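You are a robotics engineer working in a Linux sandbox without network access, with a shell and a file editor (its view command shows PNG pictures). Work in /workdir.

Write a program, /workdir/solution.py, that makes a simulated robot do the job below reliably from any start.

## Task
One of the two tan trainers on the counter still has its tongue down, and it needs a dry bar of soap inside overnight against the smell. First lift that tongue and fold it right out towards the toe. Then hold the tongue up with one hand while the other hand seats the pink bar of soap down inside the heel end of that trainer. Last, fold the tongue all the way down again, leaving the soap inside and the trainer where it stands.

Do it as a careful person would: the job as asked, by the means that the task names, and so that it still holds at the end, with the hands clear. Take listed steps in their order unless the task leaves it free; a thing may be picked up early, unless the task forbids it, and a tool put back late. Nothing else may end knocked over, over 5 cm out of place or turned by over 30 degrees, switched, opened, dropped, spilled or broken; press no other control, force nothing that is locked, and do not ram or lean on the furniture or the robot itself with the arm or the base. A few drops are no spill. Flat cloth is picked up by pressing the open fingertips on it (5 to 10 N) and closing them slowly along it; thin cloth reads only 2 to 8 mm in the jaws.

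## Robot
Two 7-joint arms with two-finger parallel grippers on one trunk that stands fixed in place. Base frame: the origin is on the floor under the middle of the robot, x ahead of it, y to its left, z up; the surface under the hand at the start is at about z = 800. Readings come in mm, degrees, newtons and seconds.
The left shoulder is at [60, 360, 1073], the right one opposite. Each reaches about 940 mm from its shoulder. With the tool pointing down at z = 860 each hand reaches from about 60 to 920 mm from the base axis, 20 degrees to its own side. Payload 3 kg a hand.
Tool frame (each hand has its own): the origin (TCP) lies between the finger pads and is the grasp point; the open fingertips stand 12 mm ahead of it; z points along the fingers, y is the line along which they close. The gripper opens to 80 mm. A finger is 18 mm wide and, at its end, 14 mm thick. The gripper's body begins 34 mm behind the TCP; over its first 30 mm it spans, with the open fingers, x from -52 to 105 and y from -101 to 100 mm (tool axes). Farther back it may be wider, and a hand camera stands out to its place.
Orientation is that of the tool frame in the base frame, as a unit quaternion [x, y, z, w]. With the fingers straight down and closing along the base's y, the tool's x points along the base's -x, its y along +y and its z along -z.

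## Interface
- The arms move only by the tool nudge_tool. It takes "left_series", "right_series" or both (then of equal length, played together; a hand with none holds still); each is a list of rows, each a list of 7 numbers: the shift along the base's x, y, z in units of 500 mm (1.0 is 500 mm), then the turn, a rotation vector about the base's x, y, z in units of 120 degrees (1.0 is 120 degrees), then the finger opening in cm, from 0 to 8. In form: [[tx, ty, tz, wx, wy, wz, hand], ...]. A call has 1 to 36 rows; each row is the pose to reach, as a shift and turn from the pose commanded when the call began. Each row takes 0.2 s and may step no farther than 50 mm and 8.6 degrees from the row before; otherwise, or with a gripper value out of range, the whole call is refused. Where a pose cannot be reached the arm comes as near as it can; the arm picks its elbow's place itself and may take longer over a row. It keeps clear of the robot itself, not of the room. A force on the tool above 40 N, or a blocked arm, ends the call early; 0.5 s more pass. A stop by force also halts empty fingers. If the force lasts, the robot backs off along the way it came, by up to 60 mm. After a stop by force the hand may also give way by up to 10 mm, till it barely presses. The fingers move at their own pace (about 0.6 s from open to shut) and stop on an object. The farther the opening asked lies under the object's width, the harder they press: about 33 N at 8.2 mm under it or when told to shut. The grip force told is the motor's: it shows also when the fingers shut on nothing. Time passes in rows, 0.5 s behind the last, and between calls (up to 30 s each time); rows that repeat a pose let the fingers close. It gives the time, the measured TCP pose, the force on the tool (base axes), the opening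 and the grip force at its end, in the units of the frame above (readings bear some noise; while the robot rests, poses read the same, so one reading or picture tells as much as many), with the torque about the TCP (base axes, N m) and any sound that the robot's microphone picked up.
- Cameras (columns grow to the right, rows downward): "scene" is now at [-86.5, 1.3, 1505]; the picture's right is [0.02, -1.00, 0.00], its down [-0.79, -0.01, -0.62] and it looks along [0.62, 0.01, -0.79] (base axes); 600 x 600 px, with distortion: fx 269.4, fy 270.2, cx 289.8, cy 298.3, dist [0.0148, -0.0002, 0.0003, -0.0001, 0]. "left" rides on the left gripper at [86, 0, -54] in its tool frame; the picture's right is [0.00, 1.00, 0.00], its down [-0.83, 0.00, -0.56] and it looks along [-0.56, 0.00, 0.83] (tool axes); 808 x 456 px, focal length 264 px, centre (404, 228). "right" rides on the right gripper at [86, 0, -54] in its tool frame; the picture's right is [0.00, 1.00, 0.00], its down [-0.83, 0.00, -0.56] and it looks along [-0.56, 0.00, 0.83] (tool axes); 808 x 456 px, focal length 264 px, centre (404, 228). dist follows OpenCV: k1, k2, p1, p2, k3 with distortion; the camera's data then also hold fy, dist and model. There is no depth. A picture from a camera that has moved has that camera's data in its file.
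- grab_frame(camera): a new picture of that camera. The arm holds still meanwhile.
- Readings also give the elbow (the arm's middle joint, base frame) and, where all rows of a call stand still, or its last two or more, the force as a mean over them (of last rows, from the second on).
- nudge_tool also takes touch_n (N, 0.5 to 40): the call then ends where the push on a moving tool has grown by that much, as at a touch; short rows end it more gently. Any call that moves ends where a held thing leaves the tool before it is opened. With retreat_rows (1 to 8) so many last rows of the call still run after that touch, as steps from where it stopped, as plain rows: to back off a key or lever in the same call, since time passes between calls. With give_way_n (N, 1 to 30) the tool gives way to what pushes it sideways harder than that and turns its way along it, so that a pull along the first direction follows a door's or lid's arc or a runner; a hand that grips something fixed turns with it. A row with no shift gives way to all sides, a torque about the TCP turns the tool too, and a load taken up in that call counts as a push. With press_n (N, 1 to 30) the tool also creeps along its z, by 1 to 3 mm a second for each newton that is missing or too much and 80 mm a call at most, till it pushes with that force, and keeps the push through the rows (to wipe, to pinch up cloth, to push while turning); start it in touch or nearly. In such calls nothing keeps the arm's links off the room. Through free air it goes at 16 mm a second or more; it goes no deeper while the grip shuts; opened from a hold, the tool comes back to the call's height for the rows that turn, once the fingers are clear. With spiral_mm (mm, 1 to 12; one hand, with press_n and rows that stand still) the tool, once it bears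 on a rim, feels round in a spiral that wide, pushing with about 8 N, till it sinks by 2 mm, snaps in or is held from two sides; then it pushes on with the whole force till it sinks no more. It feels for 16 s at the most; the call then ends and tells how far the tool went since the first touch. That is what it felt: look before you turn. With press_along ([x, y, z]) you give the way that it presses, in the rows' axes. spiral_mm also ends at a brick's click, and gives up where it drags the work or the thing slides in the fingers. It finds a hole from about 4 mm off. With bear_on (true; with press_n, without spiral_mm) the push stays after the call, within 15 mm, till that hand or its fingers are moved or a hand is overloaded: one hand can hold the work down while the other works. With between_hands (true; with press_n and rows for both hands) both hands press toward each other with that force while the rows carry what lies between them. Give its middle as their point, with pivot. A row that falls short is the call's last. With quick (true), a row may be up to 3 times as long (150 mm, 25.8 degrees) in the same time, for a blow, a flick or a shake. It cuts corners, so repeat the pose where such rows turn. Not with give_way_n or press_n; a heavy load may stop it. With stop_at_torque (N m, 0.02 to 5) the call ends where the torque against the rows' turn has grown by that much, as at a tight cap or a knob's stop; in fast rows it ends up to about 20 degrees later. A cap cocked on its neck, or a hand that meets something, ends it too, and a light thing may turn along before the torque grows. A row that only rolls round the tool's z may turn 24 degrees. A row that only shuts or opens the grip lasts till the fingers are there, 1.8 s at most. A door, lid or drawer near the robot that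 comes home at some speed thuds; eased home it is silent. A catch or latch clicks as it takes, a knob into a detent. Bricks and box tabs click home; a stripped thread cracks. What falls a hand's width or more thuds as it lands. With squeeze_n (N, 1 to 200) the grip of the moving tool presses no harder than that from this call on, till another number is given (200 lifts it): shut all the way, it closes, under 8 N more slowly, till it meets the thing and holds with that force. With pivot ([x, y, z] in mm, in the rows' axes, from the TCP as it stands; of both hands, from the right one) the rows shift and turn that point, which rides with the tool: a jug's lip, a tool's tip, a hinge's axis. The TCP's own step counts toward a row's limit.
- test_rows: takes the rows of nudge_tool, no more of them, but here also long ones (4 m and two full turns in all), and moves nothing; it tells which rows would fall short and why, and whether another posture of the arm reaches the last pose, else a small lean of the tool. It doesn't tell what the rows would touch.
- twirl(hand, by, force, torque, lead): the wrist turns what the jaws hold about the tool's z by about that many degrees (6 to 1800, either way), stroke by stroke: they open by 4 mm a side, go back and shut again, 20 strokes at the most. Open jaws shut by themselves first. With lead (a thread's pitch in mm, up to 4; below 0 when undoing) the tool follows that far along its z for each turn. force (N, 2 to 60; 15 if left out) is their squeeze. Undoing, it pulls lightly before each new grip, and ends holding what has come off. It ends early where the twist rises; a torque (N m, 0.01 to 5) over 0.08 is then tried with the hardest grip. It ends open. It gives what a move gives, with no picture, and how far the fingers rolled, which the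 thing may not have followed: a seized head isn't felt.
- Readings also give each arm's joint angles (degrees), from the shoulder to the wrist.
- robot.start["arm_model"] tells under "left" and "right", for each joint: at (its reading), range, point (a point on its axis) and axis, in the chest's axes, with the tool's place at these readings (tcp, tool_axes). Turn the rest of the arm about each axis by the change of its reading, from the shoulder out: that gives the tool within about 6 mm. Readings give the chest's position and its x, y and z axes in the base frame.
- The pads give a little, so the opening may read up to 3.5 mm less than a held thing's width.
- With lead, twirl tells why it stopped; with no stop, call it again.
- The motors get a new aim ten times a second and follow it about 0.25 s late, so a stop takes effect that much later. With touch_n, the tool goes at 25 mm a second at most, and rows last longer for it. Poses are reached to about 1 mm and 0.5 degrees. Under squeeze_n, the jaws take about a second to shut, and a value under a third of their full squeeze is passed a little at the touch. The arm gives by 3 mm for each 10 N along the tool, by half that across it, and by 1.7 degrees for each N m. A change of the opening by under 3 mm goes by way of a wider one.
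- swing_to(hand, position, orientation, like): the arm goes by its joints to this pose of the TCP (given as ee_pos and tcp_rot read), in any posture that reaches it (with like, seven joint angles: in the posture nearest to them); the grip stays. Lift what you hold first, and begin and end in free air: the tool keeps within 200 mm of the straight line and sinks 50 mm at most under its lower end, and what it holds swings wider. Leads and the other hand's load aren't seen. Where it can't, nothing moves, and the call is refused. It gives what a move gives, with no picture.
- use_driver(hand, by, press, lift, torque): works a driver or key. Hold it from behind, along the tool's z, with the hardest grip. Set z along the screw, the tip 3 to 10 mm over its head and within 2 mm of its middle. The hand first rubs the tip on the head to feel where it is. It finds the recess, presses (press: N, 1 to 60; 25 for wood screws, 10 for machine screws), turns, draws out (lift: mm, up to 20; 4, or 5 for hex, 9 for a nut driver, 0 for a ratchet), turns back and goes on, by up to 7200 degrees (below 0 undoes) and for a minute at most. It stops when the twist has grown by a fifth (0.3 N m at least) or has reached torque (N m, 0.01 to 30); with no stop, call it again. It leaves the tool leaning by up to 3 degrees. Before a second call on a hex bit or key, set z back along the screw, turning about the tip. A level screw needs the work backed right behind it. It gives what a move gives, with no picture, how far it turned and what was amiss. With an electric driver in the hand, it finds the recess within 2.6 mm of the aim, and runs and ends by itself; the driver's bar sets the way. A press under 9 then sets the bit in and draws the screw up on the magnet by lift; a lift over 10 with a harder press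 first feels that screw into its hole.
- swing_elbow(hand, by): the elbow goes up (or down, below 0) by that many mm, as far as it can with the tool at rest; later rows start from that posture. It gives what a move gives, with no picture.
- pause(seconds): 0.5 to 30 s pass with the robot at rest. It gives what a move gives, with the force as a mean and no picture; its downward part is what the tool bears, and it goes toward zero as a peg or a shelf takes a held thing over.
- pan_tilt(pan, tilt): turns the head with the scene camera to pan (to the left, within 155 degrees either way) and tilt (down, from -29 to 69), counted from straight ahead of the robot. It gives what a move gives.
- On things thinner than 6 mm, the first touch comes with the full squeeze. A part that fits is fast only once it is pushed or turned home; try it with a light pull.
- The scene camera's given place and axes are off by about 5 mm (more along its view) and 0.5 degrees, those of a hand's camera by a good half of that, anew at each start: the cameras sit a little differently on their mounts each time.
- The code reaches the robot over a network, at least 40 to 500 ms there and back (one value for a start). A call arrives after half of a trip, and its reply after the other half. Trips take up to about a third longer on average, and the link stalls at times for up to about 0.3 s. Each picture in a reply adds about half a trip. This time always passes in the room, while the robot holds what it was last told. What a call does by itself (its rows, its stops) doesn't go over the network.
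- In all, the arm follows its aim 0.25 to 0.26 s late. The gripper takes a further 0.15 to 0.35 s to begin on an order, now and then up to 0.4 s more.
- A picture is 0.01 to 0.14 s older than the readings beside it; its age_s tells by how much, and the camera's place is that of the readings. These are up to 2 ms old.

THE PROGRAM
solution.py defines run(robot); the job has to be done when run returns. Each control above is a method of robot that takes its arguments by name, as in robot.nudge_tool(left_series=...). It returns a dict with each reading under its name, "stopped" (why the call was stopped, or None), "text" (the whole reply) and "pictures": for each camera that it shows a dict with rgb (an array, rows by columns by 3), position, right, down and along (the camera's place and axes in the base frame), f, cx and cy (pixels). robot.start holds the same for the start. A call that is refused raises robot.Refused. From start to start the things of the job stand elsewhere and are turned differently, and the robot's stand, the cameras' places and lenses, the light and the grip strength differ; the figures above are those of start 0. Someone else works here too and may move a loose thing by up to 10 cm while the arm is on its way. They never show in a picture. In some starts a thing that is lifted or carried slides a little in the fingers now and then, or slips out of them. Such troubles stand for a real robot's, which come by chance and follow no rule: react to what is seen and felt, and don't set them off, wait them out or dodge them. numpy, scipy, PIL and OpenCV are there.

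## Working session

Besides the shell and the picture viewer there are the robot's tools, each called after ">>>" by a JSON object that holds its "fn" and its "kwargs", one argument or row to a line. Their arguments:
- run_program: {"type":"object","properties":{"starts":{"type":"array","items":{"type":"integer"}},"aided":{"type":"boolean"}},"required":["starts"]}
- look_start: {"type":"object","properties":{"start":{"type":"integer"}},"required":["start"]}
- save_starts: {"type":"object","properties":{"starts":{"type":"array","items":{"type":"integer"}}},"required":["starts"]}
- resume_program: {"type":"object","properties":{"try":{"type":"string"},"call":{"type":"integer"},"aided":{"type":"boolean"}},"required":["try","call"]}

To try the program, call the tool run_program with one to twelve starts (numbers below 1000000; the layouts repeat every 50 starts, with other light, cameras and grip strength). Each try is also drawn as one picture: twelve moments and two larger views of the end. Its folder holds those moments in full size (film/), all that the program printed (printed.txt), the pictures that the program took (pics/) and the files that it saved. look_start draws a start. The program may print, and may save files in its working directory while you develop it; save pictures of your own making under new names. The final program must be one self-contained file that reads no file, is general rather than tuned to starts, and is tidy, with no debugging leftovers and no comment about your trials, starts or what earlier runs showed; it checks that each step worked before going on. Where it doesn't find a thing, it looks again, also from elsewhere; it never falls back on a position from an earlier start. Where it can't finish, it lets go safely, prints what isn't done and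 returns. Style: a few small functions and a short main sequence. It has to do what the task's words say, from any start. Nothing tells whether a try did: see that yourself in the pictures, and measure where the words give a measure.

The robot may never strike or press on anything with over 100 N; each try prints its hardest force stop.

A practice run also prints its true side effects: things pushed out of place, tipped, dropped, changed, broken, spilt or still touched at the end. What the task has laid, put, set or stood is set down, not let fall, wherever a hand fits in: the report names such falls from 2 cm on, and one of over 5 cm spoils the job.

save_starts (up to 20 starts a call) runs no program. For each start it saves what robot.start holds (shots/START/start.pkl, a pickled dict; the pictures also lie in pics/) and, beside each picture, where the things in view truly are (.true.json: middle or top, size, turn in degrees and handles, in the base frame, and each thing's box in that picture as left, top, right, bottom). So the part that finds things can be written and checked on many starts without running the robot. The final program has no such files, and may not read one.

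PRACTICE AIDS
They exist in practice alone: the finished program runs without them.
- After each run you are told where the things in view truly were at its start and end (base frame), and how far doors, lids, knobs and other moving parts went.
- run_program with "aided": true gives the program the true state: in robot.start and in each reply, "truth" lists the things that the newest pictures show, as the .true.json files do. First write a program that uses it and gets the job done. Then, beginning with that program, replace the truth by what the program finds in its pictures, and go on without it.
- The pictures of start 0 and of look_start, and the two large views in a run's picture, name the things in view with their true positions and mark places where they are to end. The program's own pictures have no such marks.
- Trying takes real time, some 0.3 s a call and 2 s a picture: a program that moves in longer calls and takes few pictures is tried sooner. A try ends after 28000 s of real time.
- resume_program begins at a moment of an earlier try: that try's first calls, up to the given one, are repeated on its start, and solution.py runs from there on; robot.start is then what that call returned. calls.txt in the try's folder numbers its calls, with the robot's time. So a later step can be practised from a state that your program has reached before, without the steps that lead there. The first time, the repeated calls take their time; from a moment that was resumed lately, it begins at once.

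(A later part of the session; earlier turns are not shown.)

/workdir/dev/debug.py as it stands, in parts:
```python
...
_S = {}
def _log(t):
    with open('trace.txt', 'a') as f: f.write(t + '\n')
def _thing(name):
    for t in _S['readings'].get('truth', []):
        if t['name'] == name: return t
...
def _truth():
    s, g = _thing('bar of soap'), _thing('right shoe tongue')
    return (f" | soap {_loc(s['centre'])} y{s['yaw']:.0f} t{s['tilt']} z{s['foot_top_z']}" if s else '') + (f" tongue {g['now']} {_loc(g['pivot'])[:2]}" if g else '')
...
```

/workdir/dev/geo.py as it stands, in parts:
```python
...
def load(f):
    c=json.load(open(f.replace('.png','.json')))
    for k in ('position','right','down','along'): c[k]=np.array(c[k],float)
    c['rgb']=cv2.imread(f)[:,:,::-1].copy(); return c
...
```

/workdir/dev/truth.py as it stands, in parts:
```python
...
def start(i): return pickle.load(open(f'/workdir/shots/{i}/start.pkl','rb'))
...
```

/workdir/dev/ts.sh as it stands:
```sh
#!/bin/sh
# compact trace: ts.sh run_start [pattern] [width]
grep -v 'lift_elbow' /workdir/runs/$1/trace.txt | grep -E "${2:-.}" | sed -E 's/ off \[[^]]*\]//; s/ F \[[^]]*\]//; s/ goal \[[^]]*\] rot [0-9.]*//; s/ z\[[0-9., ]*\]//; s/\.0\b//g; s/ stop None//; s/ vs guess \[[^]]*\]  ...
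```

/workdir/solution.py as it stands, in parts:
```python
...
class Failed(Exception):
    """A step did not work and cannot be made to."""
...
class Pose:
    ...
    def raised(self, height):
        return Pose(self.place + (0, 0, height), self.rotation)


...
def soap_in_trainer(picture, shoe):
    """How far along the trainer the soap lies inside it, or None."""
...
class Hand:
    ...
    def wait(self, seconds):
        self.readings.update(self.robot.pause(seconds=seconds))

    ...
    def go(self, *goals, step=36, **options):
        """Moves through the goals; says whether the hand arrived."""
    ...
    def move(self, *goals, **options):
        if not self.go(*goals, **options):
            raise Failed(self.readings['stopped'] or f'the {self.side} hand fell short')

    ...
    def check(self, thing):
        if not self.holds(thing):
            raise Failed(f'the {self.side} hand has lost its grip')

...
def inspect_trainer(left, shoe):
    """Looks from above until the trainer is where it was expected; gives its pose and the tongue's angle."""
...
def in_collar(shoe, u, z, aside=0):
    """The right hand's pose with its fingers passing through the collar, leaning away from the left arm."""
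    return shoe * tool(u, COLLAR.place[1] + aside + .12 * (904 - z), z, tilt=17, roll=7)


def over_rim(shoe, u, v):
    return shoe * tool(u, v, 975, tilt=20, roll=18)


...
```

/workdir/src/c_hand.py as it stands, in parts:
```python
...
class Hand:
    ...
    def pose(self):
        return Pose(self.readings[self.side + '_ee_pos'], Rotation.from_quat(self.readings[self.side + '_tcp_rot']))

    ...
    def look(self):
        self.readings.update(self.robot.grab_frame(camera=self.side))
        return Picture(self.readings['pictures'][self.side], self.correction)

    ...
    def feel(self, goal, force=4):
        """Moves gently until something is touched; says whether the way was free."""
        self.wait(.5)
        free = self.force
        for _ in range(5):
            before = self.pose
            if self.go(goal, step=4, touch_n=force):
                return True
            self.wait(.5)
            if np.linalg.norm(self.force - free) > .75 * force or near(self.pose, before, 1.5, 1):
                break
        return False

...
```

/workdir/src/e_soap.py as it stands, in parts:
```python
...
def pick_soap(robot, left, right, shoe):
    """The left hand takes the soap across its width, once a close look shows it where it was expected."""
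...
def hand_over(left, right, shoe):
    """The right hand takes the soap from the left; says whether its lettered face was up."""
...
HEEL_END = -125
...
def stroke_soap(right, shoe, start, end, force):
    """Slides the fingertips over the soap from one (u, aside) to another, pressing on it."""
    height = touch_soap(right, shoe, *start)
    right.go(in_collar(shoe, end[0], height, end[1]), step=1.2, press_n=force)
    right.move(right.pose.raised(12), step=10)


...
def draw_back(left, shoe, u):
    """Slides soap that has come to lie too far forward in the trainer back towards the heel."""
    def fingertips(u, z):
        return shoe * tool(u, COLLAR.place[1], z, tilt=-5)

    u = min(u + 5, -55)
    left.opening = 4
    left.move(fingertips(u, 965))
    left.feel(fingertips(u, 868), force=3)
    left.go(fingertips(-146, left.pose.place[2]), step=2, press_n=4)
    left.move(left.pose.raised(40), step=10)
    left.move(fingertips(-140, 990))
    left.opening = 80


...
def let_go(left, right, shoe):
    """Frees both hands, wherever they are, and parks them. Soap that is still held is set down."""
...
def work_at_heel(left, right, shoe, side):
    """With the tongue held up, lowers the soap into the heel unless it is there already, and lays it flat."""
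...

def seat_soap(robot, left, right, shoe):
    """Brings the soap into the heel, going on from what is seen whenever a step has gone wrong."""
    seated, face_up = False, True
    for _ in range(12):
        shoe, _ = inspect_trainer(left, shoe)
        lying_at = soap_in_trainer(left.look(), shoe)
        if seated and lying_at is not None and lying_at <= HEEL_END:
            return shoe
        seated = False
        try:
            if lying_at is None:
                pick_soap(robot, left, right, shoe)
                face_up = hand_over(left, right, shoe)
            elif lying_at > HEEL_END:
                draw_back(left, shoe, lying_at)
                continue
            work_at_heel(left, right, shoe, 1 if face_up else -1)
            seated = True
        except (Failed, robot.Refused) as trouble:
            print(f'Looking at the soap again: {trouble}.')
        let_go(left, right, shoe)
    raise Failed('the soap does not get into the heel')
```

```bash
cd /workdir && grep -h '40 N' runs/045_*/trace.txt | cut -c1-420; echo; grep -H 'left the tool' runs/0{35,41,44,45}_*/trace.txt | grep -v RAISED | sed -E 's/.trace.txt//; s/goal.*w ([0-9.]+) stop/w \1/; s/; the commanded.*one//; s/runs.//' | cut -c1-190; echo; for d in runs/041_* runs/044_* runs/045_*; do grep 'fit_soap' $d/trace.txt | grep -E 'fit_soap \[[-0-9., ]*, 9[89][0-9]' | sed -E "s|.*misfit ([0-9.]+) vs guess (.*) \| soap.* (t[0-9.]+) .*|${d#runs/} \1 \2 \3|"; done
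```

```text
  174 go right False at [-141.0, -0.4, 888.4] goal [-140.4, -0.6, 887.0] rot 0.3 F [-1.3  1.2  1.2] w 30.1 stop stopped in row 1 (right hand): the force on the tool passed its limit at 40 N (the readings are from after the stop); the commanded pose is now the measured one  | soap [-147.8, 2.9, 864.0] y-175 t95 z[831.0, 898.0] tongue 151.9 [0.0, -1.5]
  177 STOP right at [-136.2, -7.1, 880.2] stopped in row 13 (right hand): the force on the tool passed its limit at 40 N (the readings are from after the stop); the commanded pose is now the measured one F [0.4 0.4 0.2] | soap [-141.6, -7.2, 851.0] y0 t7 z[830.0, 871.0] tongue 153.0 [-1.7, 0.3]

035_start35:  133 go left False at [-260.4, -155.3, 947.0] w 0.0 stopped in row 9 (left hand): the held thing left the tool  | soap [-287.7, -151.5, 815.0] y6 t0 z[800.0, 830.0] tongue 152.1
041_start58:   73 go right False at [-389.6, -356.9, 1123.9] w 45.9 stopped in row 3 (left hand): the held thing left the tool  | soap [-296.9, -265.0, 815.0] y124 t11 z[795.0, 835.0] tongue
041_start92:  573 go left False at [-295.7, -158.1, 994.0] w 0.0 stopped in row 20 (left hand): the held thing left the tool  | soap [-263.1, -252.1, 815.0] y-28 t0 z[800.0, 830.0] tongue 15
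044_start63:   68 go left False at [-297.3, -217.9, 918.0] w 0.2 stopped in row 7 (left hand): the held thing left the tool  | soap [-315.3, -195.3, 815.0] y-51 t11 z[795.0, 835.0] tongue 15
044_start64:  120 go left False at [86.6, 2.3, 911.9] w 80.1 stopped in row 1 (right hand): the held thing left the tool  | soap [-243.5, -64.2, 815.0] y-167 t169 z[795.0, 835.0] tongue 151.
045_start70:   88 go left False at [-283.5, -188.1, 956.6] w 0.0 stopped in row 10 (left hand): the held thing left the tool  | soap [-285.8, -197.3, 815.0] y9 t0 z[800.0, 830.0] tongue 151.
045_start70:  126 go left False at [-278.2, -187.0, 960.9] w 0.2 stopped in row 10 (left hand): the held thing left the tool  | soap [-285.1, -197.1, 815.0] y8 t0 z[800.0, 830.0] tongue 151.
045_start70:  164 go left False at [-274.5, -188.9, 960.1] w 0.2 stopped in row 10 (left hand): the held thing left the tool  | soap [-290.2, -191.4, 815.0] y-170 t169 z[795.0, 835.0] tongue

041_start52 1.1 [-2.1  1.4 -0.6] [-0.5  3.3 -0.9] | soap [-273.0, -175.5, 990.0] y31 t38 z[960.0, 1021.0] tongue 151.8 [0.4, -0.4]
041_start58 1.4 [ 3.2  0.2 -1.3] [3.7 2.7 1.2] | soap [-315.6, -171.4, 989.0] y-147 t42 z[959.0, 1019.0] tongue 151.9 [-1.6, 0.9]
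041_start67 1.2 [-0.3  1.4 -1.5] [-2.3  2.1 -1.4] | soap [-323.0, -168.6, 989.0] y32 t39 z[959.0, 1019.0] tongue 150.8 [-1.3, 0.0]
041_start73 1.1 [ 4.4  0.6 -2.9] [-0.5 -0.2  1.1] | soap [-315.7, -169.0, 988.0] y-146 t45 z[955.0, 1021.0] tongue 149.6 [-0.1, 0.8]
041_start81 1.8 [ 0.   1.9 -2.8] [0.  2.2 1.6] | soap [-366.7, -164.9, 988.0] y-148 t44 z[958.0, 1019.0] tongue 151.2 [-0.1, -0.2]
041_start83 1.7 [-0.8  0.8 -1.2] [2.2 3.2 1.7] | soap [-273.1, -177.0, 990.0] y-147 t42 z[960.0, 1020.0] tongue 151.2 [-0.1, -0.4]
041_start92 1.4 [0.4 1.4 0.2] [-3.   3.8 -0.4] | soap [-321.0, -170.1, 991.0] y31 t40 z[960.0, 1021.0] tongue 153.1 [-1.5, 0.5]
041_start95 1.5 [ 0.6  1.3 -2.2] [-5.3  2.7  2.5] | soap [-266.4, -178.3, 990.0] y34 t42 z[960.0, 1021.0] tongue 151.4 [-0.2, -0.3]
044_start54 1.2 [ 0.4  1.8 -0.9] [-4.8  1.8  1.3] | soap [-270.6, -176.9, 990.0] y32 t41 z[960.0, 1020.0] tongue 151.8 [-0.8, -0.4]
044_start55 1.6 [-2.5  1.  -1.8] [-5.5  3.7  1.7] | soap [-322.4, -170.7, 989.0] y33 t42 z[958.0, 1020.0] tongue 152.0 [-1.0, -0.2]
044_start56 1.9 [ 3.   2.  -3.6] [-6.7  2.2  0.2] | soap [-360.8, -164.0, 986.0] y32 t41 z[956.0, 1016.0] tongue 151.1 [0.0, -0.2]
044_start57 1.6 [ 1.3  1.  -1.4] [0.1 3.4 2. ] | soap [-370.9, -160.1, 990.0] y-147 t44 z[959.0, 1020.0] tongue 151.4 [-0.0, -0.4]
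044_start59 1.2 [ 2.3  0.7 -0.8] [0.6 3.7 1.2] | soap [-318.9, -166.8, 990.0] y-148 t45 z[959.0, 1021.0] tongue 151.4 [-0.4, 0.6]
044_start61 1.4 [ 0.6  1.8 -0.9] [-3.4  1.7  0.4] | soap [-315.7, -170.5, 990.0] y31 t40 z[960.0, 1020.0] tongue 151.0 [0.2, 0.5]
044_start62 1.1 [ 0.4  1.3 -0.3] [ 1.6  2.8 -0.6] | soap [-368.7, -159.5, 990.0] y-149 t42 z[958.0, 1021.0] tongue 152.9 [-0.1, 0.2]
044_start63 2.0 [-0.1  1.4 -3.4] [2.2 2.6 0.2] | soap [-318.6, -172.8, 988.0] y33 t31 z[961.0, 1016.0] tongue 152.4 [-1.3, -0.1]
044_start64 1.4 [ 1.9  0.9 -3.4] [-0.7  2.5  2.6] | soap [-367.7, -164.1, 988.0] y-147 t46 z[957.0, 1019.0] tongue 151.2 [-0.4, -0.7]
044_start64 1.3 [-0.6  0.8  0.9] [1.  3.1 0.1] | soap [-370.3, -160.5, 993.0] y-148 t138 z[962.0, 1024.0] tongue 151.9 [-0.7, -0.3]
044_start65 1.3 [2.4 1.4 0.4] [2.6 2.8 0.9] | soap [-315.8, -168.4, 992.0] y-147 t43 z[962.0, 1023.0] tongue 152.8 [-1.2, 0.4]
045_start66 1.1 [-11.1   2.2   1.4] [-6.5  3.3 -3. ] | soap [-382.5, -168.2, 990.0] y29 t42 z[958.0, 1023.0] tongue 151.5 [-1.3, 1.0]
045_start68 2.3 [ 1.   1.4 -3. ] [1.1 3.1 1.5] | soap [-316.1, -171.3, 989.0] y-148 t42 z[958.0, 1019.0] tongue 151.8 [0.4, -0.1]
045_start69 1.2 [-11.4   1.   -2.2] [-2.2  1.8  0.6] | soap [-333.1, -172.7, 989.0] y31 t39 z[959.0, 1019.0] tongue 152.1 [-0.8, -1.8]
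045_start70 1.5 [1.2 1.1 0. ] [-6.3  1.5  0.8] | soap [-365.7, -165.4, 992.0] y-148 t127 z[960.0, 1024.0] tongue 151.6 [-0.2, -0.4]
```

```bash
cd /workdir && cat > dev/slip.py <<'EOF'

# ---- emulated slip of the right hand near the trainer
_lower = lower_soap; _did = []
def lower_soap(right, shoe):
    if not _did:
        _did.append(1)
        s = _thing('bar of soap'); n = int(open('/workdir/dev/case.txt').read()) if False else None
        k = _S['case']
        right.move(over_rim(shoe, -150, -120), step=20)
        if k < 5: right.move(over_rim(shoe, -144, (-65, -48, -35, -22, -8)[k]), step=15)
        else:
            right.move(over_rim(shoe, -141, -8), step=15); right.move(in_collar(shoe, -141, (950, 925)[k - 5]), step=8)
        right.opening = 36; right.go(right.pose); right.opening = 0; right.go(right.pose); right.wait(1)
        _log(f"SLIP case {k}" + _truth())
        right.check('soap thickness')
    return _lower(right, shoe)
_run = run
def run(robot):
    s = [t for t in robot.start['truth'] if t['name'] == 'bar of soap'][0]['centre']
    _S['case'] = min(CASES, key=lambda c: np.hypot(c[0] - s[0], c[1] - s[1]))[2]
    _run(robot)
EOF
python - <<'EOF'
import json
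out=[]
for k,n in enumerate((71,72,74,75,76,77,78)):
    T=json.load(open(f'/workdir/shots/{n-50}/pics/000_scene.true.json'))
    T=T if isinstance(T,list) else T.get('things',T)
    s=[t for t in T if t['name']=='bar of soap'][0]['centre']; out.append((s[0],s[1],k))
print(out); open('/workdir/dev/cases.py','w').write(f'CASES={out}\n')
EOF
cat src/*.py dev/debug.py dev/cases.py dev/slip.py > solution.py
```

```text
[(380.0, -174.0, 0), (432.0, -183.0, 1), (387.0, -88.0, 2), (376.0, -66.0, 3), (467.0, -74.0, 4), (372.0, -92.0, 5), (374.0, -14.0, 6)]
```

>>> {"fn": "run_program", "kwargs": {
  "starts": [71,72,74,75,76,77,78],
  "aided": true
}}

```text
start 71: the program ran to its end; ended at 357 s after 234 calls; force stops 0; side effects: none; picture: runs/046_start71/film.png
truly, at the start (base frame, mm): right shoe tongue middle [602.0, 64.0, 904.0], turned to -0.0 degrees (shut 0.0, open 160.0); bar of soap middle [380.0, -174.0, 815.0], turned 104.0 degrees; inside of the right trainer top [595.0, 61.0, 836.0], turned 8.0 degrees; tile cleaner bottle trigger middle [797.0, -306.0, 1025.0], turned to -0.0 degrees (shut 0.0, open 20.0); bottle cap middle [854.0, 126.0, 1028.0], turned -140.0 degrees; bottle cap middle [942.0, 167.0, 1118.0], turned -125.0 degrees; left shoe tongue middle [736.0, 214.0, 892.0], turned to 159.7 degrees (shut 0.0, open 160.0); toothbrush middle [638.0, 338.0, 863.0], turned 51.0 degrees; dial middle [670.0, -350.0, 848.0], turned to 0.0 degrees (shut 0.0, open 355.0); spray switch middle [749.0, 637.0, 1125.0], turned to -0.0 degrees (shut 0.0, open 22.0); left tan trainer middle [611.0, 192.0, 861.0], turned 10.0 degrees; shoelace middle [533.0, -191.0, 802.0]; clear plastic box middle [647.0, 336.0, 830.0], turned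 -78.0 degrees; spray head middle [769.0, 633.0, 1105.0], turned to 0.0 degrees (shut -25.0, open 30.0); sponge middle [700.0, -265.0, 816.0]; tile cleaner bottle middle [810.0, -340.0, 935.0], turned -70.0 degrees
truly, at the end (base frame, mm): right shoe tongue middle [602.0, 66.0, 904.0], turned to -0.0 degrees (shut 0.0, open 160.0); bar of soap middle [524.0, 58.0, 850.0], turned 15.0 degrees; inside of the right trainer top [596.0, 62.0, 836.0], turned 9.0 degrees; dryer door middle [546.0, -606.0, 1022.0], turned to 0.0 degrees (shut 0.0, open 115.0); toothbrush middle [638.0, 338.0, 863.0], turned 51.0 degrees; shoelace middle [532.0, -336.0, 802.0]; clear plastic box middle [647.0, 336.0, 830.0], turned -78.0 degrees; clear lid middle [646.0, 341.0, 802.0], turned -78.0 degrees; left tan trainer middle [611.0, 192.0, 861.0], turned 10.0 degrees
truly, parts that move: right shoe tongue turns from 0 (shut) to 160 (open) degrees: -0 at the start, -0 to 159.1 on the way, -0 at the end; tile cleaner bottle trigger turns from 0 (shut) to 20 (open) degrees: -0 at the start, -0 to -0 on the way, -0 at the end; left shoe tongue turns from 0 (shut) to 160 (open) degrees: 159.7 at the start, 159.7 to 159.7 on the way, 159.7 at the end; dial turns from 0 (shut) to 355 (open) degrees: 0 at the start, 0 to 0 on the way, 0 at the end; spray switch turns from 0 (shut) to 22 (open) degrees: -0 at the start, -0 to -0 on the way, -0 at the end; spray head turns from -25 (shut) to 30 (open) degrees: 0 at the start, 0 to 0 on the way, 0 at the end; dryer door turns from 0 (shut) to 115 (open) degrees: 0 at the start, 0 to 0 on the way, 0 at the end
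Looking at the soap again: the right hand has lost its grip.
Done: the soap lies in the heel and the tongue is down.

start 72: the program ran to its end; ended at 346 s after 212 calls; force stops 0; side effects: none; picture: runs/046_start72/film.png
truly, at the start (base frame, mm): right shoe tongue middle [602.0, 64.0, 904.0], turned to -0.0 degrees (shut 0.0, open 160.0); bar of soap middle [432.0, -183.0, 815.0], turned 136.0 degrees; inside of the right trainer top [595.0, 61.0, 836.0], turned 8.0 degrees; tile cleaner bottle trigger middle [797.0, -306.0, 1025.0], turned to -0.0 degrees (shut 0.0, open 20.0); left shoe tongue middle [736.0, 214.0, 892.0], turned to 159.7 degrees (shut 0.0, open 160.0); toothbrush middle [638.0, 338.0, 863.0], turned 51.0 degrees; bottle cap middle [854.0, 126.0, 1028.0], turned -140.0 degrees; clear plastic box middle [647.0, 336.0, 830.0], turned -78.0 degrees; left tan trainer middle [611.0, 192.0, 861.0], turned 10.0 degrees; bottle cap middle [942.0, 167.0, 1118.0], turned -125.0 degrees; dial middle [670.0, -350.0, 848.0], turned to 0.0 degrees (shut 0.0, open 355.0); clear lid middle [646.0, 341.0, 802.0], turned -78.0 degrees; tile cleaner bottle middle [810.0, -340.0, 935.0], turned -70.0 degrees; spray head middle [769.0, 633.0, 1105.0], turned to 0.0 degrees (shut -25.0, open 30.0); sponge middle [700.0, -265.0, 816.0]; kitchen timer middle [670.0, -350.0, 817.0], turned -100.0 degrees
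truly, at the end (base frame, mm): right shoe tongue middle [600.0, 65.0, 904.0], turned to -0.0 degrees (shut 0.0, open 160.0); bar of soap middle [518.0, 48.0, 851.0], turned -163.0 degrees; inside of the right trainer top [593.0, 61.0, 836.0], turned 10.0 degrees; dryer door middle [546.0, -606.0, 1022.0], turned to 0.0 degrees (shut 0.0, open 115.0); toothbrush middle [638.0, 338.0, 863.0], turned 51.0 degrees; shoelace middle [532.0, -336.0, 802.0]; clear plastic box middle [647.0, 336.0, 830.0], turned -78.0 degrees; clear lid middle [646.0, 341.0, 802.0], turned -78.0 degrees; left tan trainer middle [611.0, 192.0, 861.0], turned 10.0 degrees
truly, parts that move: right shoe tongue turns from 0 (shut) to 160 (open) degrees: -0 at the start, -0 to 158.9 on the way, -0 at the end; tile cleaner bottle trigger turns from 0 (shut) to 20 (open) degrees: -0 at the start, -0 to -0 on the way, -0 at the end; left shoe tongue turns from 0 (shut) to 160 (open) degrees: 159.7 at the start, 159.7 to 159.7 on the way, 159.7 at the end; dial turns from 0 (shut) to 355 (open) degrees: 0 at the start, 0 to 0 on the way, 0 at the end; spray head turns from -25 (shut) to 30 (open) degrees: 0 at the start, 0 to 0 on the way, 0 at the end; dryer door turns from 0 (shut) to 115 (open) degrees: 0 at the start, 0 to 0 on the way, 0 at the end
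Looking at the soap again: the right hand has lost its grip.
Done: the soap lies in the heel and the tongue is down.

start 74: the program ran to its end; ended at 435 s after 229 calls; force stops 0; side effects: soap bar was dropped, not set down; bar of soap was let fall 11 cm into its place; picture: runs/046_start74/film.png
truly, at the start (base frame, mm): right shoe tongue middle [652.0, 114.0, 904.0], turned to -0.0 degrees (shut 0.0, open 160.0); bar of soap middle [387.0, -88.0, 815.0], turned -60.0 degrees; inside of the right trainer top [645.0, 111.0, 836.0], turned 8.0 degrees; tile cleaner bottle trigger middle [847.0, -256.0, 1025.0], turned to -0.0 degrees (shut 0.0, open 20.0); toothbrush middle [688.0, 388.0, 863.0], turned 51.0 degrees; dial middle [720.0, -300.0, 848.0], turned to 0.0 degrees (shut 0.0, open 355.0); left shoe tongue middle [786.0, 264.0, 892.0], turned to 159.7 degrees (shut 0.0, open 160.0); shoelace middle [583.0, -141.0, 802.0]; left tan trainer middle [661.0, 242.0, 861.0], turned 10.0 degrees; shoelace middle [582.0, -286.0, 802.0]; clear plastic box middle [697.0, 386.0, 830.0], turned -78.0 degrees; dryer door middle [596.0, -556.0, 1022.0], turned to 0.0 degrees (shut 0.0, open 115.0); kitchen timer middle [720.0, -300.0, 817.0], turned -100.0 degrees; sponge middle [750.0, -215.0, 816.0]; clear lid middle [696.0, 391.0, 802.0], turned -78.0 degrees; tile cleaner bottle middle [860.0, -290.0, 935.0], turned -70.0 degrees
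truly, at the end (base frame, mm): right shoe tongue middle [731.0, 129.0, 892.0], turned to 160.0 degrees (shut 0.0, open 160.0); bar of soap middle [643.0, 101.0, 843.0], turned -170.0 degrees; inside of the right trainer top [606.0, 107.0, 836.0], turned 9.0 degrees; dryer door middle [596.0, -556.0, 1022.0], turned to 0.0 degrees (shut 0.0, open 115.0); toothbrush middle [688.0, 388.0, 863.0], turned 51.0 degrees; left tan trainer middle [661.0, 242.0, 861.0], turned 10.0 degrees
truly, parts that move: right shoe tongue turns from 0 (shut) to 160 (open) degrees: -0 at the start, -0 to 160 on the way, 160 at the end; tile cleaner bottle trigger turns from 0 (shut) to 20 (open) degrees: -0 at the start, -0 to -0 on the way, -0 at the end; dial turns from 0 (shut) to 355 (open) degrees: 0 at the start, 0 to 0 on the way, 0 at the end; left shoe tongue turns from 0 (shut) to 160 (open) degrees: 159.7 at the start, 159.7 to 159.7 on the way, 159.7 at the end; dryer door turns from 0 (shut) to 115 (open) degrees: 0 at the start, 0 to 0 on the way, 0 at the end
Looking at the soap again: the right hand has lost its grip.
Not done: seating the soap in the heel; folding the tongue down over the soap (the soap does not get into the heel).

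start 75: the program ran to its end; ended at 267 s after 156 calls; force stops 0; side effects: soap bar tipped; soap bar was dropped, not set down; bar of soap was let fall 9 cm into its place; picture: runs/046_start75/film.png
truly, at the start (base frame, mm): right shoe tongue middle [652.0, 64.0, 904.0], turned to -0.0 degrees (shut 0.0, open 160.0); bar of soap middle [376.0, -66.0, 815.0], turned -81.0 degrees; inside of the right trainer top [645.0, 61.0, 836.0], turned 8.0 degrees; toothbrush middle [688.0, 338.0, 863.0], turned 51.0 degrees; tile cleaner bottle trigger middle [847.0, -306.0, 1025.0], turned to -0.0 degrees (shut 0.0, open 20.0); spray switch middle [799.0, 637.0, 1125.0], turned to -0.0 degrees (shut 0.0, open 22.0); left shoe tongue middle [786.0, 214.0, 892.0], turned to 159.7 degrees (shut 0.0, open 160.0); spray head middle [819.0, 633.0, 1105.0], turned to 0.0 degrees (shut -25.0, open 30.0); shoelace middle [583.0, -191.0, 802.0]; clear plastic box middle [697.0, 336.0, 830.0], turned -78.0 degrees; bottle cap middle [904.0, 126.0, 1028.0], turned -140.0 degrees; left tan trainer middle [661.0, 192.0, 861.0], turned 10.0 degrees; clear lid middle [696.0, 341.0, 802.0], turned -78.0 degrees; bottle cap middle [992.0, 167.0, 1118.0], turned -125.0 degrees; dial middle [720.0, -350.0, 848.0], turned to 0.0 degrees (shut 0.0, open 355.0); shoelace middle [582.0, -336.0, 802.0]
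truly, at the end (base frame, mm): right shoe tongue middle [650.0, 63.0, 904.0], turned to -0.0 degrees (shut 0.0, open 160.0); bar of soap middle [583.0, 57.0, 849.0], turned 16.0 degrees; inside of the right trainer top [643.0, 60.0, 836.0], turned 9.0 degrees; dryer door middle [596.0, -606.0, 1022.0], turned to 0.0 degrees (shut 0.0, open 115.0); toothbrush middle [688.0, 338.0, 863.0], turned 51.0 degrees; shoelace middle [582.0, -336.0, 802.0]
truly, parts that move: right shoe tongue turns from 0 (shut) to 160 (open) degrees: -0 at the start, -0 to 159.8 on the way, -0 at the end; tile cleaner bottle trigger turns from 0 (shut) to 20 (open) degrees: -0 at the start, -0 to -0 on the way, -0 at the end; spray switch turns from 0 (shut) to 22 (open) degrees: -0 at the start, -0 to -0 on the way, -0 at the end; left shoe tongue turns from 0 (shut) to 160 (open) degrees: 159.7 at the start, 159.7 to 159.7 on the way, 159.7 at the end; spray head turns from -25 (shut) to 30 (open) degrees: 0 at the start, 0 to 0 on the way, 0 at the end; dial turns from 0 (shut) to 355 (open) degrees: 0 at the start, 0 to 0 on the way, 0 at the end; dryer door turns from 0 (shut) to 115 (open) degrees: 0 at the start, 0 to 0 on the way, 0 at the end
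Looking at the soap again: the right hand has lost its grip.
Done: the soap lies in the heel and the tongue is down.

start 76: the program ran to its end; ended at 418 s after 231 calls; force stops 0; side effects: soap bar was dropped, not set down; bar of soap was let fall 10 cm into its place; picture: runs/046_start76/film.png
truly, at the start (base frame, mm): right shoe tongue middle [702.0, 64.0, 904.0], turned to -0.0 degrees (shut 0.0, open 160.0); bar of soap middle [467.0, -74.0, 815.0], turned 88.0 degrees; inside of the right trainer top [695.0, 61.0, 836.0], turned 8.0 degrees; toothbrush middle [738.0, 338.0, 863.0], turned 51.0 degrees; left tan trainer middle [711.0, 192.0, 861.0], turned 10.0 degrees; clear plastic box middle [747.0, 336.0, 830.0], turned -78.0 degrees; left shoe tongue middle [836.0, 214.0, 892.0], turned to 159.7 degrees (shut 0.0, open 160.0); clear lid middle [746.0, 341.0, 802.0], turned -78.0 degrees; tile cleaner bottle trigger middle [897.0, -306.0, 1025.0], turned to -0.0 degrees (shut 0.0, open 20.0); right tan trainer middle [694.0, 63.0, 861.0], turned 8.0 degrees; shoelace middle [633.0, -191.0, 802.0]; dryer door middle [646.0, -606.0, 1022.0], turned to 0.0 degrees (shut 0.0, open 115.0); shoelace middle [632.0, -336.0, 802.0]; dial middle [770.0, -350.0, 848.0], turned to 0.0 degrees (shut 0.0, open 355.0); bottle cap middle [954.0, 126.0, 1028.0], turned -140.0 degrees; kitchen timer middle [770.0, -350.0, 817.0], turned -100.0 degrees
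truly, at the end (base frame, mm): right shoe tongue middle [697.0, 64.0, 904.0], turned to -0.0 degrees (shut 0.0, open 160.0); bar of soap middle [618.0, 53.0, 850.0], turned -1.0 degrees; inside of the right trainer top [690.0, 60.0, 836.0], turned 7.0 degrees; dryer door middle [646.0, -606.0, 1022.0], turned to 0.0 degrees (shut 0.0, open 115.0)
truly, parts that move: right shoe tongue turns from 0 (shut) to 160 (open) degrees: -0 at the start, -0 to 159.7 on the way, -0 at the end; left shoe tongue turns from 0 (shut) to 160 (open) degrees: 159.7 at the start, 159.7 to 159.7 on the way, 159.7 at the end; tile cleaner bottle trigger turns from 0 (shut) to 20 (open) degrees: -0 at the start, -0 to -0 on the way, -0 at the end; dryer door turns from 0 (shut) to 115 (open) degrees: 0 at the start, 0 to 0 on the way, 0 at the end; dial turns from 0 (shut) to 355 (open) degrees: 0 at the start, 0 to 0 on the way, 0 at the end
Looking at the soap again: stopped in row 11 (left hand): the held thing left the tool; the commanded pose is now the measured one.
Looking at the soap again: the right hand has lost its grip.
Looking at the soap again: the right hand fell short.
Done: the soap lies in the heel and the tongue is down.

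start 77: the program ran to its end; ended at 301 s after 177 calls; force stops 0; side effects: soap bar was dropped, not set down; bar of soap was let fall 7 cm into its place; picture: runs/046_start77/film.png
truly, at the start (base frame, mm): right shoe tongue middle [602.0, 64.0, 904.0], turned to -0.0 degrees (shut 0.0, open 160.0); bar of soap middle [372.0, -92.0, 815.0], turned 157.0 degrees; inside of the right trainer top [595.0, 61.0, 836.0], turned 8.0 degrees; tile cleaner bottle trigger middle [797.0, -306.0, 1025.0], turned to -0.0 degrees (shut 0.0, open 20.0); left tan trainer middle [611.0, 192.0, 861.0], turned 10.0 degrees; toothbrush middle [638.0, 338.0, 863.0], turned 51.0 degrees; tile cleaner bottle middle [810.0, -340.0, 935.0], turned -70.0 degrees; left shoe tongue middle [736.0, 214.0, 892.0], turned to 159.7 degrees (shut 0.0, open 160.0); dial middle [670.0, -350.0, 848.0], turned to 0.0 degrees (shut 0.0, open 355.0); right tan trainer middle [594.0, 63.0, 861.0], turned 8.0 degrees; clear plastic box middle [647.0, 336.0, 830.0], turned -78.0 degrees; sponge middle [700.0, -265.0, 816.0]; clear lid middle [646.0, 341.0, 802.0], turned -78.0 degrees; kitchen timer middle [670.0, -350.0, 817.0], turned -100.0 degrees; shoelace middle [533.0, -191.0, 802.0]; bottle cap middle [854.0, 126.0, 1028.0], turned -140.0 degrees
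truly, at the end (base frame, mm): right shoe tongue middle [604.0, 70.0, 904.0], turned to -0.0 degrees (shut 0.0, open 160.0); bar of soap middle [528.0, 59.0, 850.0], turned -174.0 degrees; inside of the right trainer top [597.0, 66.0, 836.0], turned 7.0 degrees; dryer door middle [546.0, -606.0, 1022.0], turned to 0.0 degrees (shut 0.0, open 115.0); toothbrush middle [638.0, 338.0, 863.0], turned 51.0 degrees; shoelace middle [532.0, -336.0, 802.0]; clear plastic box middle [647.0, 336.0, 830.0], turned -78.0 degrees; clear lid middle [646.0, 341.0, 802.0], turned -78.0 degrees; left tan trainer middle [611.0, 192.0, 861.0], turned 10.0 degrees
truly, parts that move: right shoe tongue turns from 0 (shut) to 160 (open) degrees: -0 at the start, -0 to 159.9 on the way, -0 at the end; tile cleaner bottle trigger turns from 0 (shut) to 20 (open) degrees: -0 at the start, -0 to -0 on the way, -0 at the end; left shoe tongue turns from 0 (shut) to 160 (open) degrees: 159.7 at the start, 159.7 to 159.7 on the way, 159.7 at the end; dial turns from 0 (shut) to 355 (open) degrees: 0 at the start, 0 to 0 on the way, 0 at the end; dryer door turns from 0 (shut) to 115 (open) degrees: 0 at the start, 0 to 0 on the way, 0 at the end
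Looking at the soap again: the right hand has lost its grip.
Done: the soap lies in the heel and the tongue is down.

start 78: the program ran to its end; ended at 300 s after 181 calls; force stops 0; side effects: bar of soap was let fall 3 cm into its place; picture: runs/046_start78/film.png
truly, at the start (base frame, mm): right shoe tongue middle [652.0, 114.0, 904.0], turned to -0.0 degrees (shut 0.0, open 160.0); bar of soap middle [374.0, -14.0, 815.0], turned 20.0 degrees; inside of the right trainer top [645.0, 111.0, 836.0], turned 8.0 degrees; tile cleaner bottle trigger middle [847.0, -256.0, 1025.0], turned to -0.0 degrees (shut 0.0, open 20.0); toothbrush middle [688.0, 388.0, 863.0], turned 51.0 degrees; shoelace middle [583.0, -141.0, 802.0]; dial middle [720.0, -300.0, 848.0], turned to 0.0 degrees (shut 0.0, open 355.0); shoelace middle [582.0, -286.0, 802.0]; clear plastic box middle [697.0, 386.0, 830.0], turned -78.0 degrees; sponge middle [750.0, -215.0, 816.0]; left tan trainer middle [661.0, 242.0, 861.0], turned 10.0 degrees; left shoe tongue middle [786.0, 264.0, 892.0], turned to 159.7 degrees (shut 0.0, open 160.0); kitchen timer middle [720.0, -300.0, 817.0], turned -100.0 degrees; clear lid middle [696.0, 391.0, 802.0], turned -78.0 degrees; tile cleaner bottle middle [860.0, -290.0, 935.0], turned -70.0 degrees; spray head middle [819.0, 683.0, 1105.0], turned to 0.0 degrees (shut -25.0, open 30.0)
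truly, at the end (base frame, mm): right shoe tongue middle [650.0, 115.0, 904.0], turned to -0.0 degrees (shut 0.0, open 160.0); bar of soap middle [568.0, 102.0, 851.0], turned -3.0 degrees; inside of the right trainer top [644.0, 111.0, 836.0], turned 7.0 degrees; dryer door middle [596.0, -556.0, 1022.0], turned to 0.0 degrees (shut 0.0, open 115.0); toothbrush middle [688.0, 388.0, 863.0], turned 51.0 degrees; left tan trainer middle [661.0, 242.0, 861.0], turned 10.0 degrees; clear plastic box middle [697.0, 386.0, 830.0], turned -78.0 degrees
truly, parts that move: right shoe tongue turns from 0 (shut) to 160 (open) degrees: -0 at the start, -0 to 158.4 on the way, -0 at the end; tile cleaner bottle trigger turns from 0 (shut) to 20 (open) degrees: -0 at the start, -0 to -0 on the way, -0 at the end; dial turns from 0 (shut) to 355 (open) degrees: 0 at the start, 0 to 0 on the way, 0 at the end; left shoe tongue turns from 0 (shut) to 160 (open) degrees: 159.7 at the start, 159.7 to 159.7 on the way, 159.7 at the end; spray head turns from -25 (shut) to 30 (open) degrees: 0 at the start, 0 to 0 on the way, 0 at the end; dryer door turns from 0 (shut) to 115 (open) degrees: 0 at the start, 0 to 0 on the way, 0 at the end
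Looking at the soap again: the right hand has lost its grip.
Done: the soap lies in the heel and the tongue is down.
```

```bash
cd /workdir; dev/ts.sh 046_start74 . 130 | sed -n '/SLIP/,$p' | head -34; echo; dev/ts.sh 046_start76 . 130 | sed -n '/SLIP/,/close_tongue/p' | head -40
```

```text
SLIP case 2 | soap [-28,-15,843] y-170 t3 tongue 153 [0,-0]
 133 let_go done | soap [-28,-14,843] y-170 t3 tongue 152 [0,-0]
 136 fit_trainer [710,123,0] yaw 7 angle 153 | soap [-28,-13,843] y-170 t3 tongue 152 [-0,-0]
 136 soap_in_trainer -38 | soap [-28,-13,843] y-170 t3 tongue 152 [-0,-0]
 150 feel left False at [-55,-3,877] w 3 | soap [-28,-13,843] y-170 t3 tongue 152 [-0,-0]
 160 go left True at [-147,-3,874] w 3 | soap [-31,-13,843] y-170 t3 tongue 156 [-2,0]
 163 draw_back done | soap [-31,-13,843] y-170 t3 tongue 156 [-2,0]
 164 fit_trainer [707,123,0] yaw 8 angle 157 | soap [-28,-13,843] y-170 t3 tongue 156 [-0,0]
 164 soap_in_trainer -37 | soap [-28,-13,843] y-170 t3 tongue 156 [-0,0]
 177 feel left False at [-54,-2,878] w 4 | soap [-28,-14,843] y-170 t3 tongue 157 [-0,-0]
 187 go left True at [-146,-3,874] w 4 | soap [-31,-14,843] y-170 t3 tongue 160 [-2,-0]
 190 draw_back done | soap [-31,-14,843] y-170 t3 tongue 160 [-2,-0]
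 191 fit_trainer [705,122,0] yaw 8 angle 160 | soap [-29,-13,843] y-170 t3 tongue 160 [-0,0]
 191 soap_in_trainer -39 | soap [-29,-13,843] y-170 t3 tongue 160 [-0,0]
 204 feel left False at [-54,-2,876] w 2 | soap [-29,-13,843] y-170 t3 tongue 160 [-0,0]
 214 go left True at [-147,-2,874] w 2 | soap [-32,-14,843] y-170 t3 tongue 160 [-3,-0]
 217 draw_back done | soap [-33,-14,843] y-170 t3 tongue 160 [-3,-0]
 218 fit_trainer [701,122,0] yaw 8 angle 160 | soap [-30,-14,843] y-170 t3 tongue 160 [0,-0]
 218 soap_in_trainer -38 | soap [-30,-14,843] y-170 t3 tongue 160 [0,-0]
 231 feel left False at [-55,-2,876] w 3 | soap [-30,-14,843] y-170 t3 tongue 160 [0,-0]
 241 go left True at [-147,-3,874] w 4 | soap [-32,-15,843] y-170 t3 tongue 160 [-2,-0]
 244 draw_back done | soap [-32,-15,843] y-170 t3 tongue 160 [-2,-0]
 245 fit_trainer [700,122,0] yaw 8 angle 160 | soap [-30,-14,843] y-170 t3 tongue 160 [-0,0]
 245 soap_in_trainer -39 | soap [-30,-14,843] y-170 t3 tongue 160 [-0,0]
 258 feel left False at [-54,-2,876] w 3 | soap [-30,-14,843] y-171 t3 tongue 160 [-0,0]
 268 go left True at [-147,-2,874] w 3 | soap [-33,-13,843] y-171 t3 tongue 160 [-3,0]
 271 draw_back done | soap [-33,-13,843] y-171 t3 tongue 160 [-3,0]
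 272 fit_trainer [696,121,0] yaw 8 angle 160 | soap [-29,-13,843] y-171 t3 tongue 160 [0,0]
 272 soap_in_trainer -38 | soap [-29,-13,843] y-171 t3 tongue 160 [0,0]
 284 feel left False at [-54,-3,879] w 4 | soap [-29,-13,843] y-171 t3 tongue 160 [0,0]
 294 go left True at [-147,-2,874] w 3 | soap [-33,-14,843] y-171 t3 tongue 160 [-3,-0]
 297 draw_back done | soap [-33,-14,843] y-171 t3 tongue 160 [-3,-0]
 299 fit_trainer [692,121,0] yaw 8 angle 160 | soap [-30,-14,843] y-171 t3 tongue 160 [0,-0]
 299 soap_in_trainer -39 | soap [-30,-14,843] y-171 t3 tongue 160 [0,-0]

SLIP case 4 | soap [-145,3,864] y4 t85 tongue 152 [-1,-1]
 197 let_go done | soap [-144,2,864] y4 t85 tongue 152 [-1,-1]
 202 fit_trainer [761,72,0] yaw 7 angle 151 | soap [-144,2,864] y4 t85 tongue 152 [-1,-0]
 202 soap_in_trainer -141 | soap [-144,2,864] y4 t85 tongue 152 [-1,-0]
 205 fit_trainer [761,72,0] yaw 7 angle 152 | soap [-145,2,864] y4 t85 tongue 152 [-1,-0]
 214 feel left True at [91,-1,912] w 80 | soap [-145,2,864] y4 t85 tongue 152 [-1,-0]
 218 grip left tongue -> 65
 218 hold_tongue done | soap [-145,2,864] y4 t85 tongue 151 [-1,-1]
 227 feel right True at [-140,-6,953] w 3 | soap [-145,2,864] y4 t85 tongue 151 [-1,-1]
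 237 feel right False at [-142,-1,906] w 3 | soap [-145,2,864] y4 t85 tongue 151 [-1,-1]
 245 feel right False at [-142,11,908] w 3 | soap [-144,3,864] y4 t85 tongue 151 [-1,-1]
 251 go right True at [-140,-19,904] w 3 | soap [-144,-10,864] y5 t56 tongue 151 [-1,-1]
 262 feel right False at [-137,-6,879] w 3 | soap [-136,-4,850] y0 t8 tongue 151 [-1,-1]
 265 go right True at [-143,-0,879] w 4 | soap [-140,-1,850] y-2 t8 tongue 151 [-1,-1]
 266 go right False at [-148,2,886] w 3 | soap [-141,-1,851] y-2 t7 tongue 151 [-1,-1]
 lay_flat RAISED Failed the right hand fell short
 292 let_go done | soap [-140,-1,851] y-2 t7 tongue 151 [-1,-1]
 296 fit_trainer [761,71,0] yaw 6 angle 151 | soap [-140,-1,851] y-2 t7 tongue 151 [-1,-0]
 296 soap_in_trainer -139 | soap [-140,-1,851] y-2 t7 tongue 151 [-1,-0]
 300 fit_trainer [761,71,0] yaw 6 angle 151 | soap [-140,-2,851] y-2 t7 tongue 151 [-1,-0]
 309 feel left True at [90,0,915] w 80 | soap [-140,-2,851] y-2 t7 tongue 151 [-1,-0]
 313 grip left tongue -> 64
 313 hold_tongue done | soap [-140,-2,851] y-2 t7 tongue 151 [-1,-0]
 321 feel right True at [-142,-13,950] w 5 | soap [-140,-1,851] y-2 t7 tongue 151 [-1,-0]
 332 feel right False at [-141,-1,880] w 5 | soap [-140,-1,850] y-2 t8 tongue 151 [-1,-0]
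 332 lay_flat done | soap [-140,-1,850] y-2 t8 tongue 151 [-1,-0]
 357 let_go done | soap [-140,-1,851] y-2 t8 tongue 151 [-1,-0]
 360 fit_trainer [761,71,0] yaw 6 angle 150 | soap [-140,-1,851] y-2 t8 tongue 151 [-1,-0]
 360 soap_in_trainer -140 | soap [-140,-1,851] y-2 t8 tongue 151 [-1,-0]
 363 fit_trainer [761,71,0] yaw 6 angle 151 | soap [-140,-1,851] y-2 t8 tongue 151 [-1,-0]
 371 feel left True at [90,1,916] w 80 | soap [-140,-1,851] y-2 t8 tongue 151 [-1,-0]
 376 grip left tongue -> 66
 394 fit_trainer [757,70,0] yaw 6 angle 1 | soap [-141,-1,851] y-1 t6 tongue 2 [-1,0]
 407 feel left False at [-83,-1,926] w 11 | soap [-140,-1,850] y-1 t6 tongue -0 [-1,0]
 409 fit_trainer [756,70,0] yaw 6 angle 0 | soap [-139,-1,850] y-1 t6 tongue -0 [-0,0]
 409 close_tongue done | soap [-139,-1,850] y-1 t6 tongue -0 [-0,0]
```

```bash
cd /workdir && python - <<'EOF'
p='src/e_soap.py'; s=open(p).read()
s=s.replace("""    right.move(right.pose.raised(12), step=10)
""","""    right.go(right.pose.raised(12), step=10)
""")
s=s.replace("""    left.move(left.pose.raised(40), step=10)
    left.move(fingertips(-140, 990))""","""    left.go(left.pose.raised(40), step=10)
    left.move(fingertips(-140, 990))""")
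old=s[s.index("def seat_soap("):]
new='''def seat_soap(robot, left, right, shoe):
    """Brings the soap into the heel, going on from what is seen whenever a step has gone wrong."""
    seated, face_up, strokes = False, True, 0
    for _ in range(12):
        shoe, _ = inspect_trainer(left, shoe)
        lying_at = soap_in_trainer(left.look(), shoe)
        inside = lying_at is not None
        if inside and lying_at > HEEL_END:
            if strokes == 3:
                raise Failed('the soap lies out of reach in the front of the trainer')
            draw_back(left, shoe, lying_at)
            seated, strokes = False, strokes + 1
            continue
        if inside and seated:
            return shoe
        try:
            if not inside:
                pick_soap(robot, left, right, shoe)
                face_up = hand_over(left, right, shoe)
            work_at_heel(left, right, shoe, 1 if face_up else -1)
            seated = True
        except (Failed, robot.Refused) as trouble:
            print(f'Looking at the soap again: {trouble}.')
            seated = False
        let_go(left, right, shoe)
    raise Failed('the soap does not get into the heel')

'''
s=s.replace(old,new)
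open(p,'w').write(s)
p='src/c_hand.py'; s=open(p).read()
s=s.replace("if self.go(goal, step=4, touch_n=force):","if self.go(goal, step=2.5, touch_n=force):")
open(p,'w').write(s)
EOF
./build.sh; rm -rf dev/src_047; cp -r src dev/src_047; python -m pyflakes solution.py 2>/dev/null; grep -n -i -E 'truth|debug|trace|open\(' solution.py
```

```text
built
```

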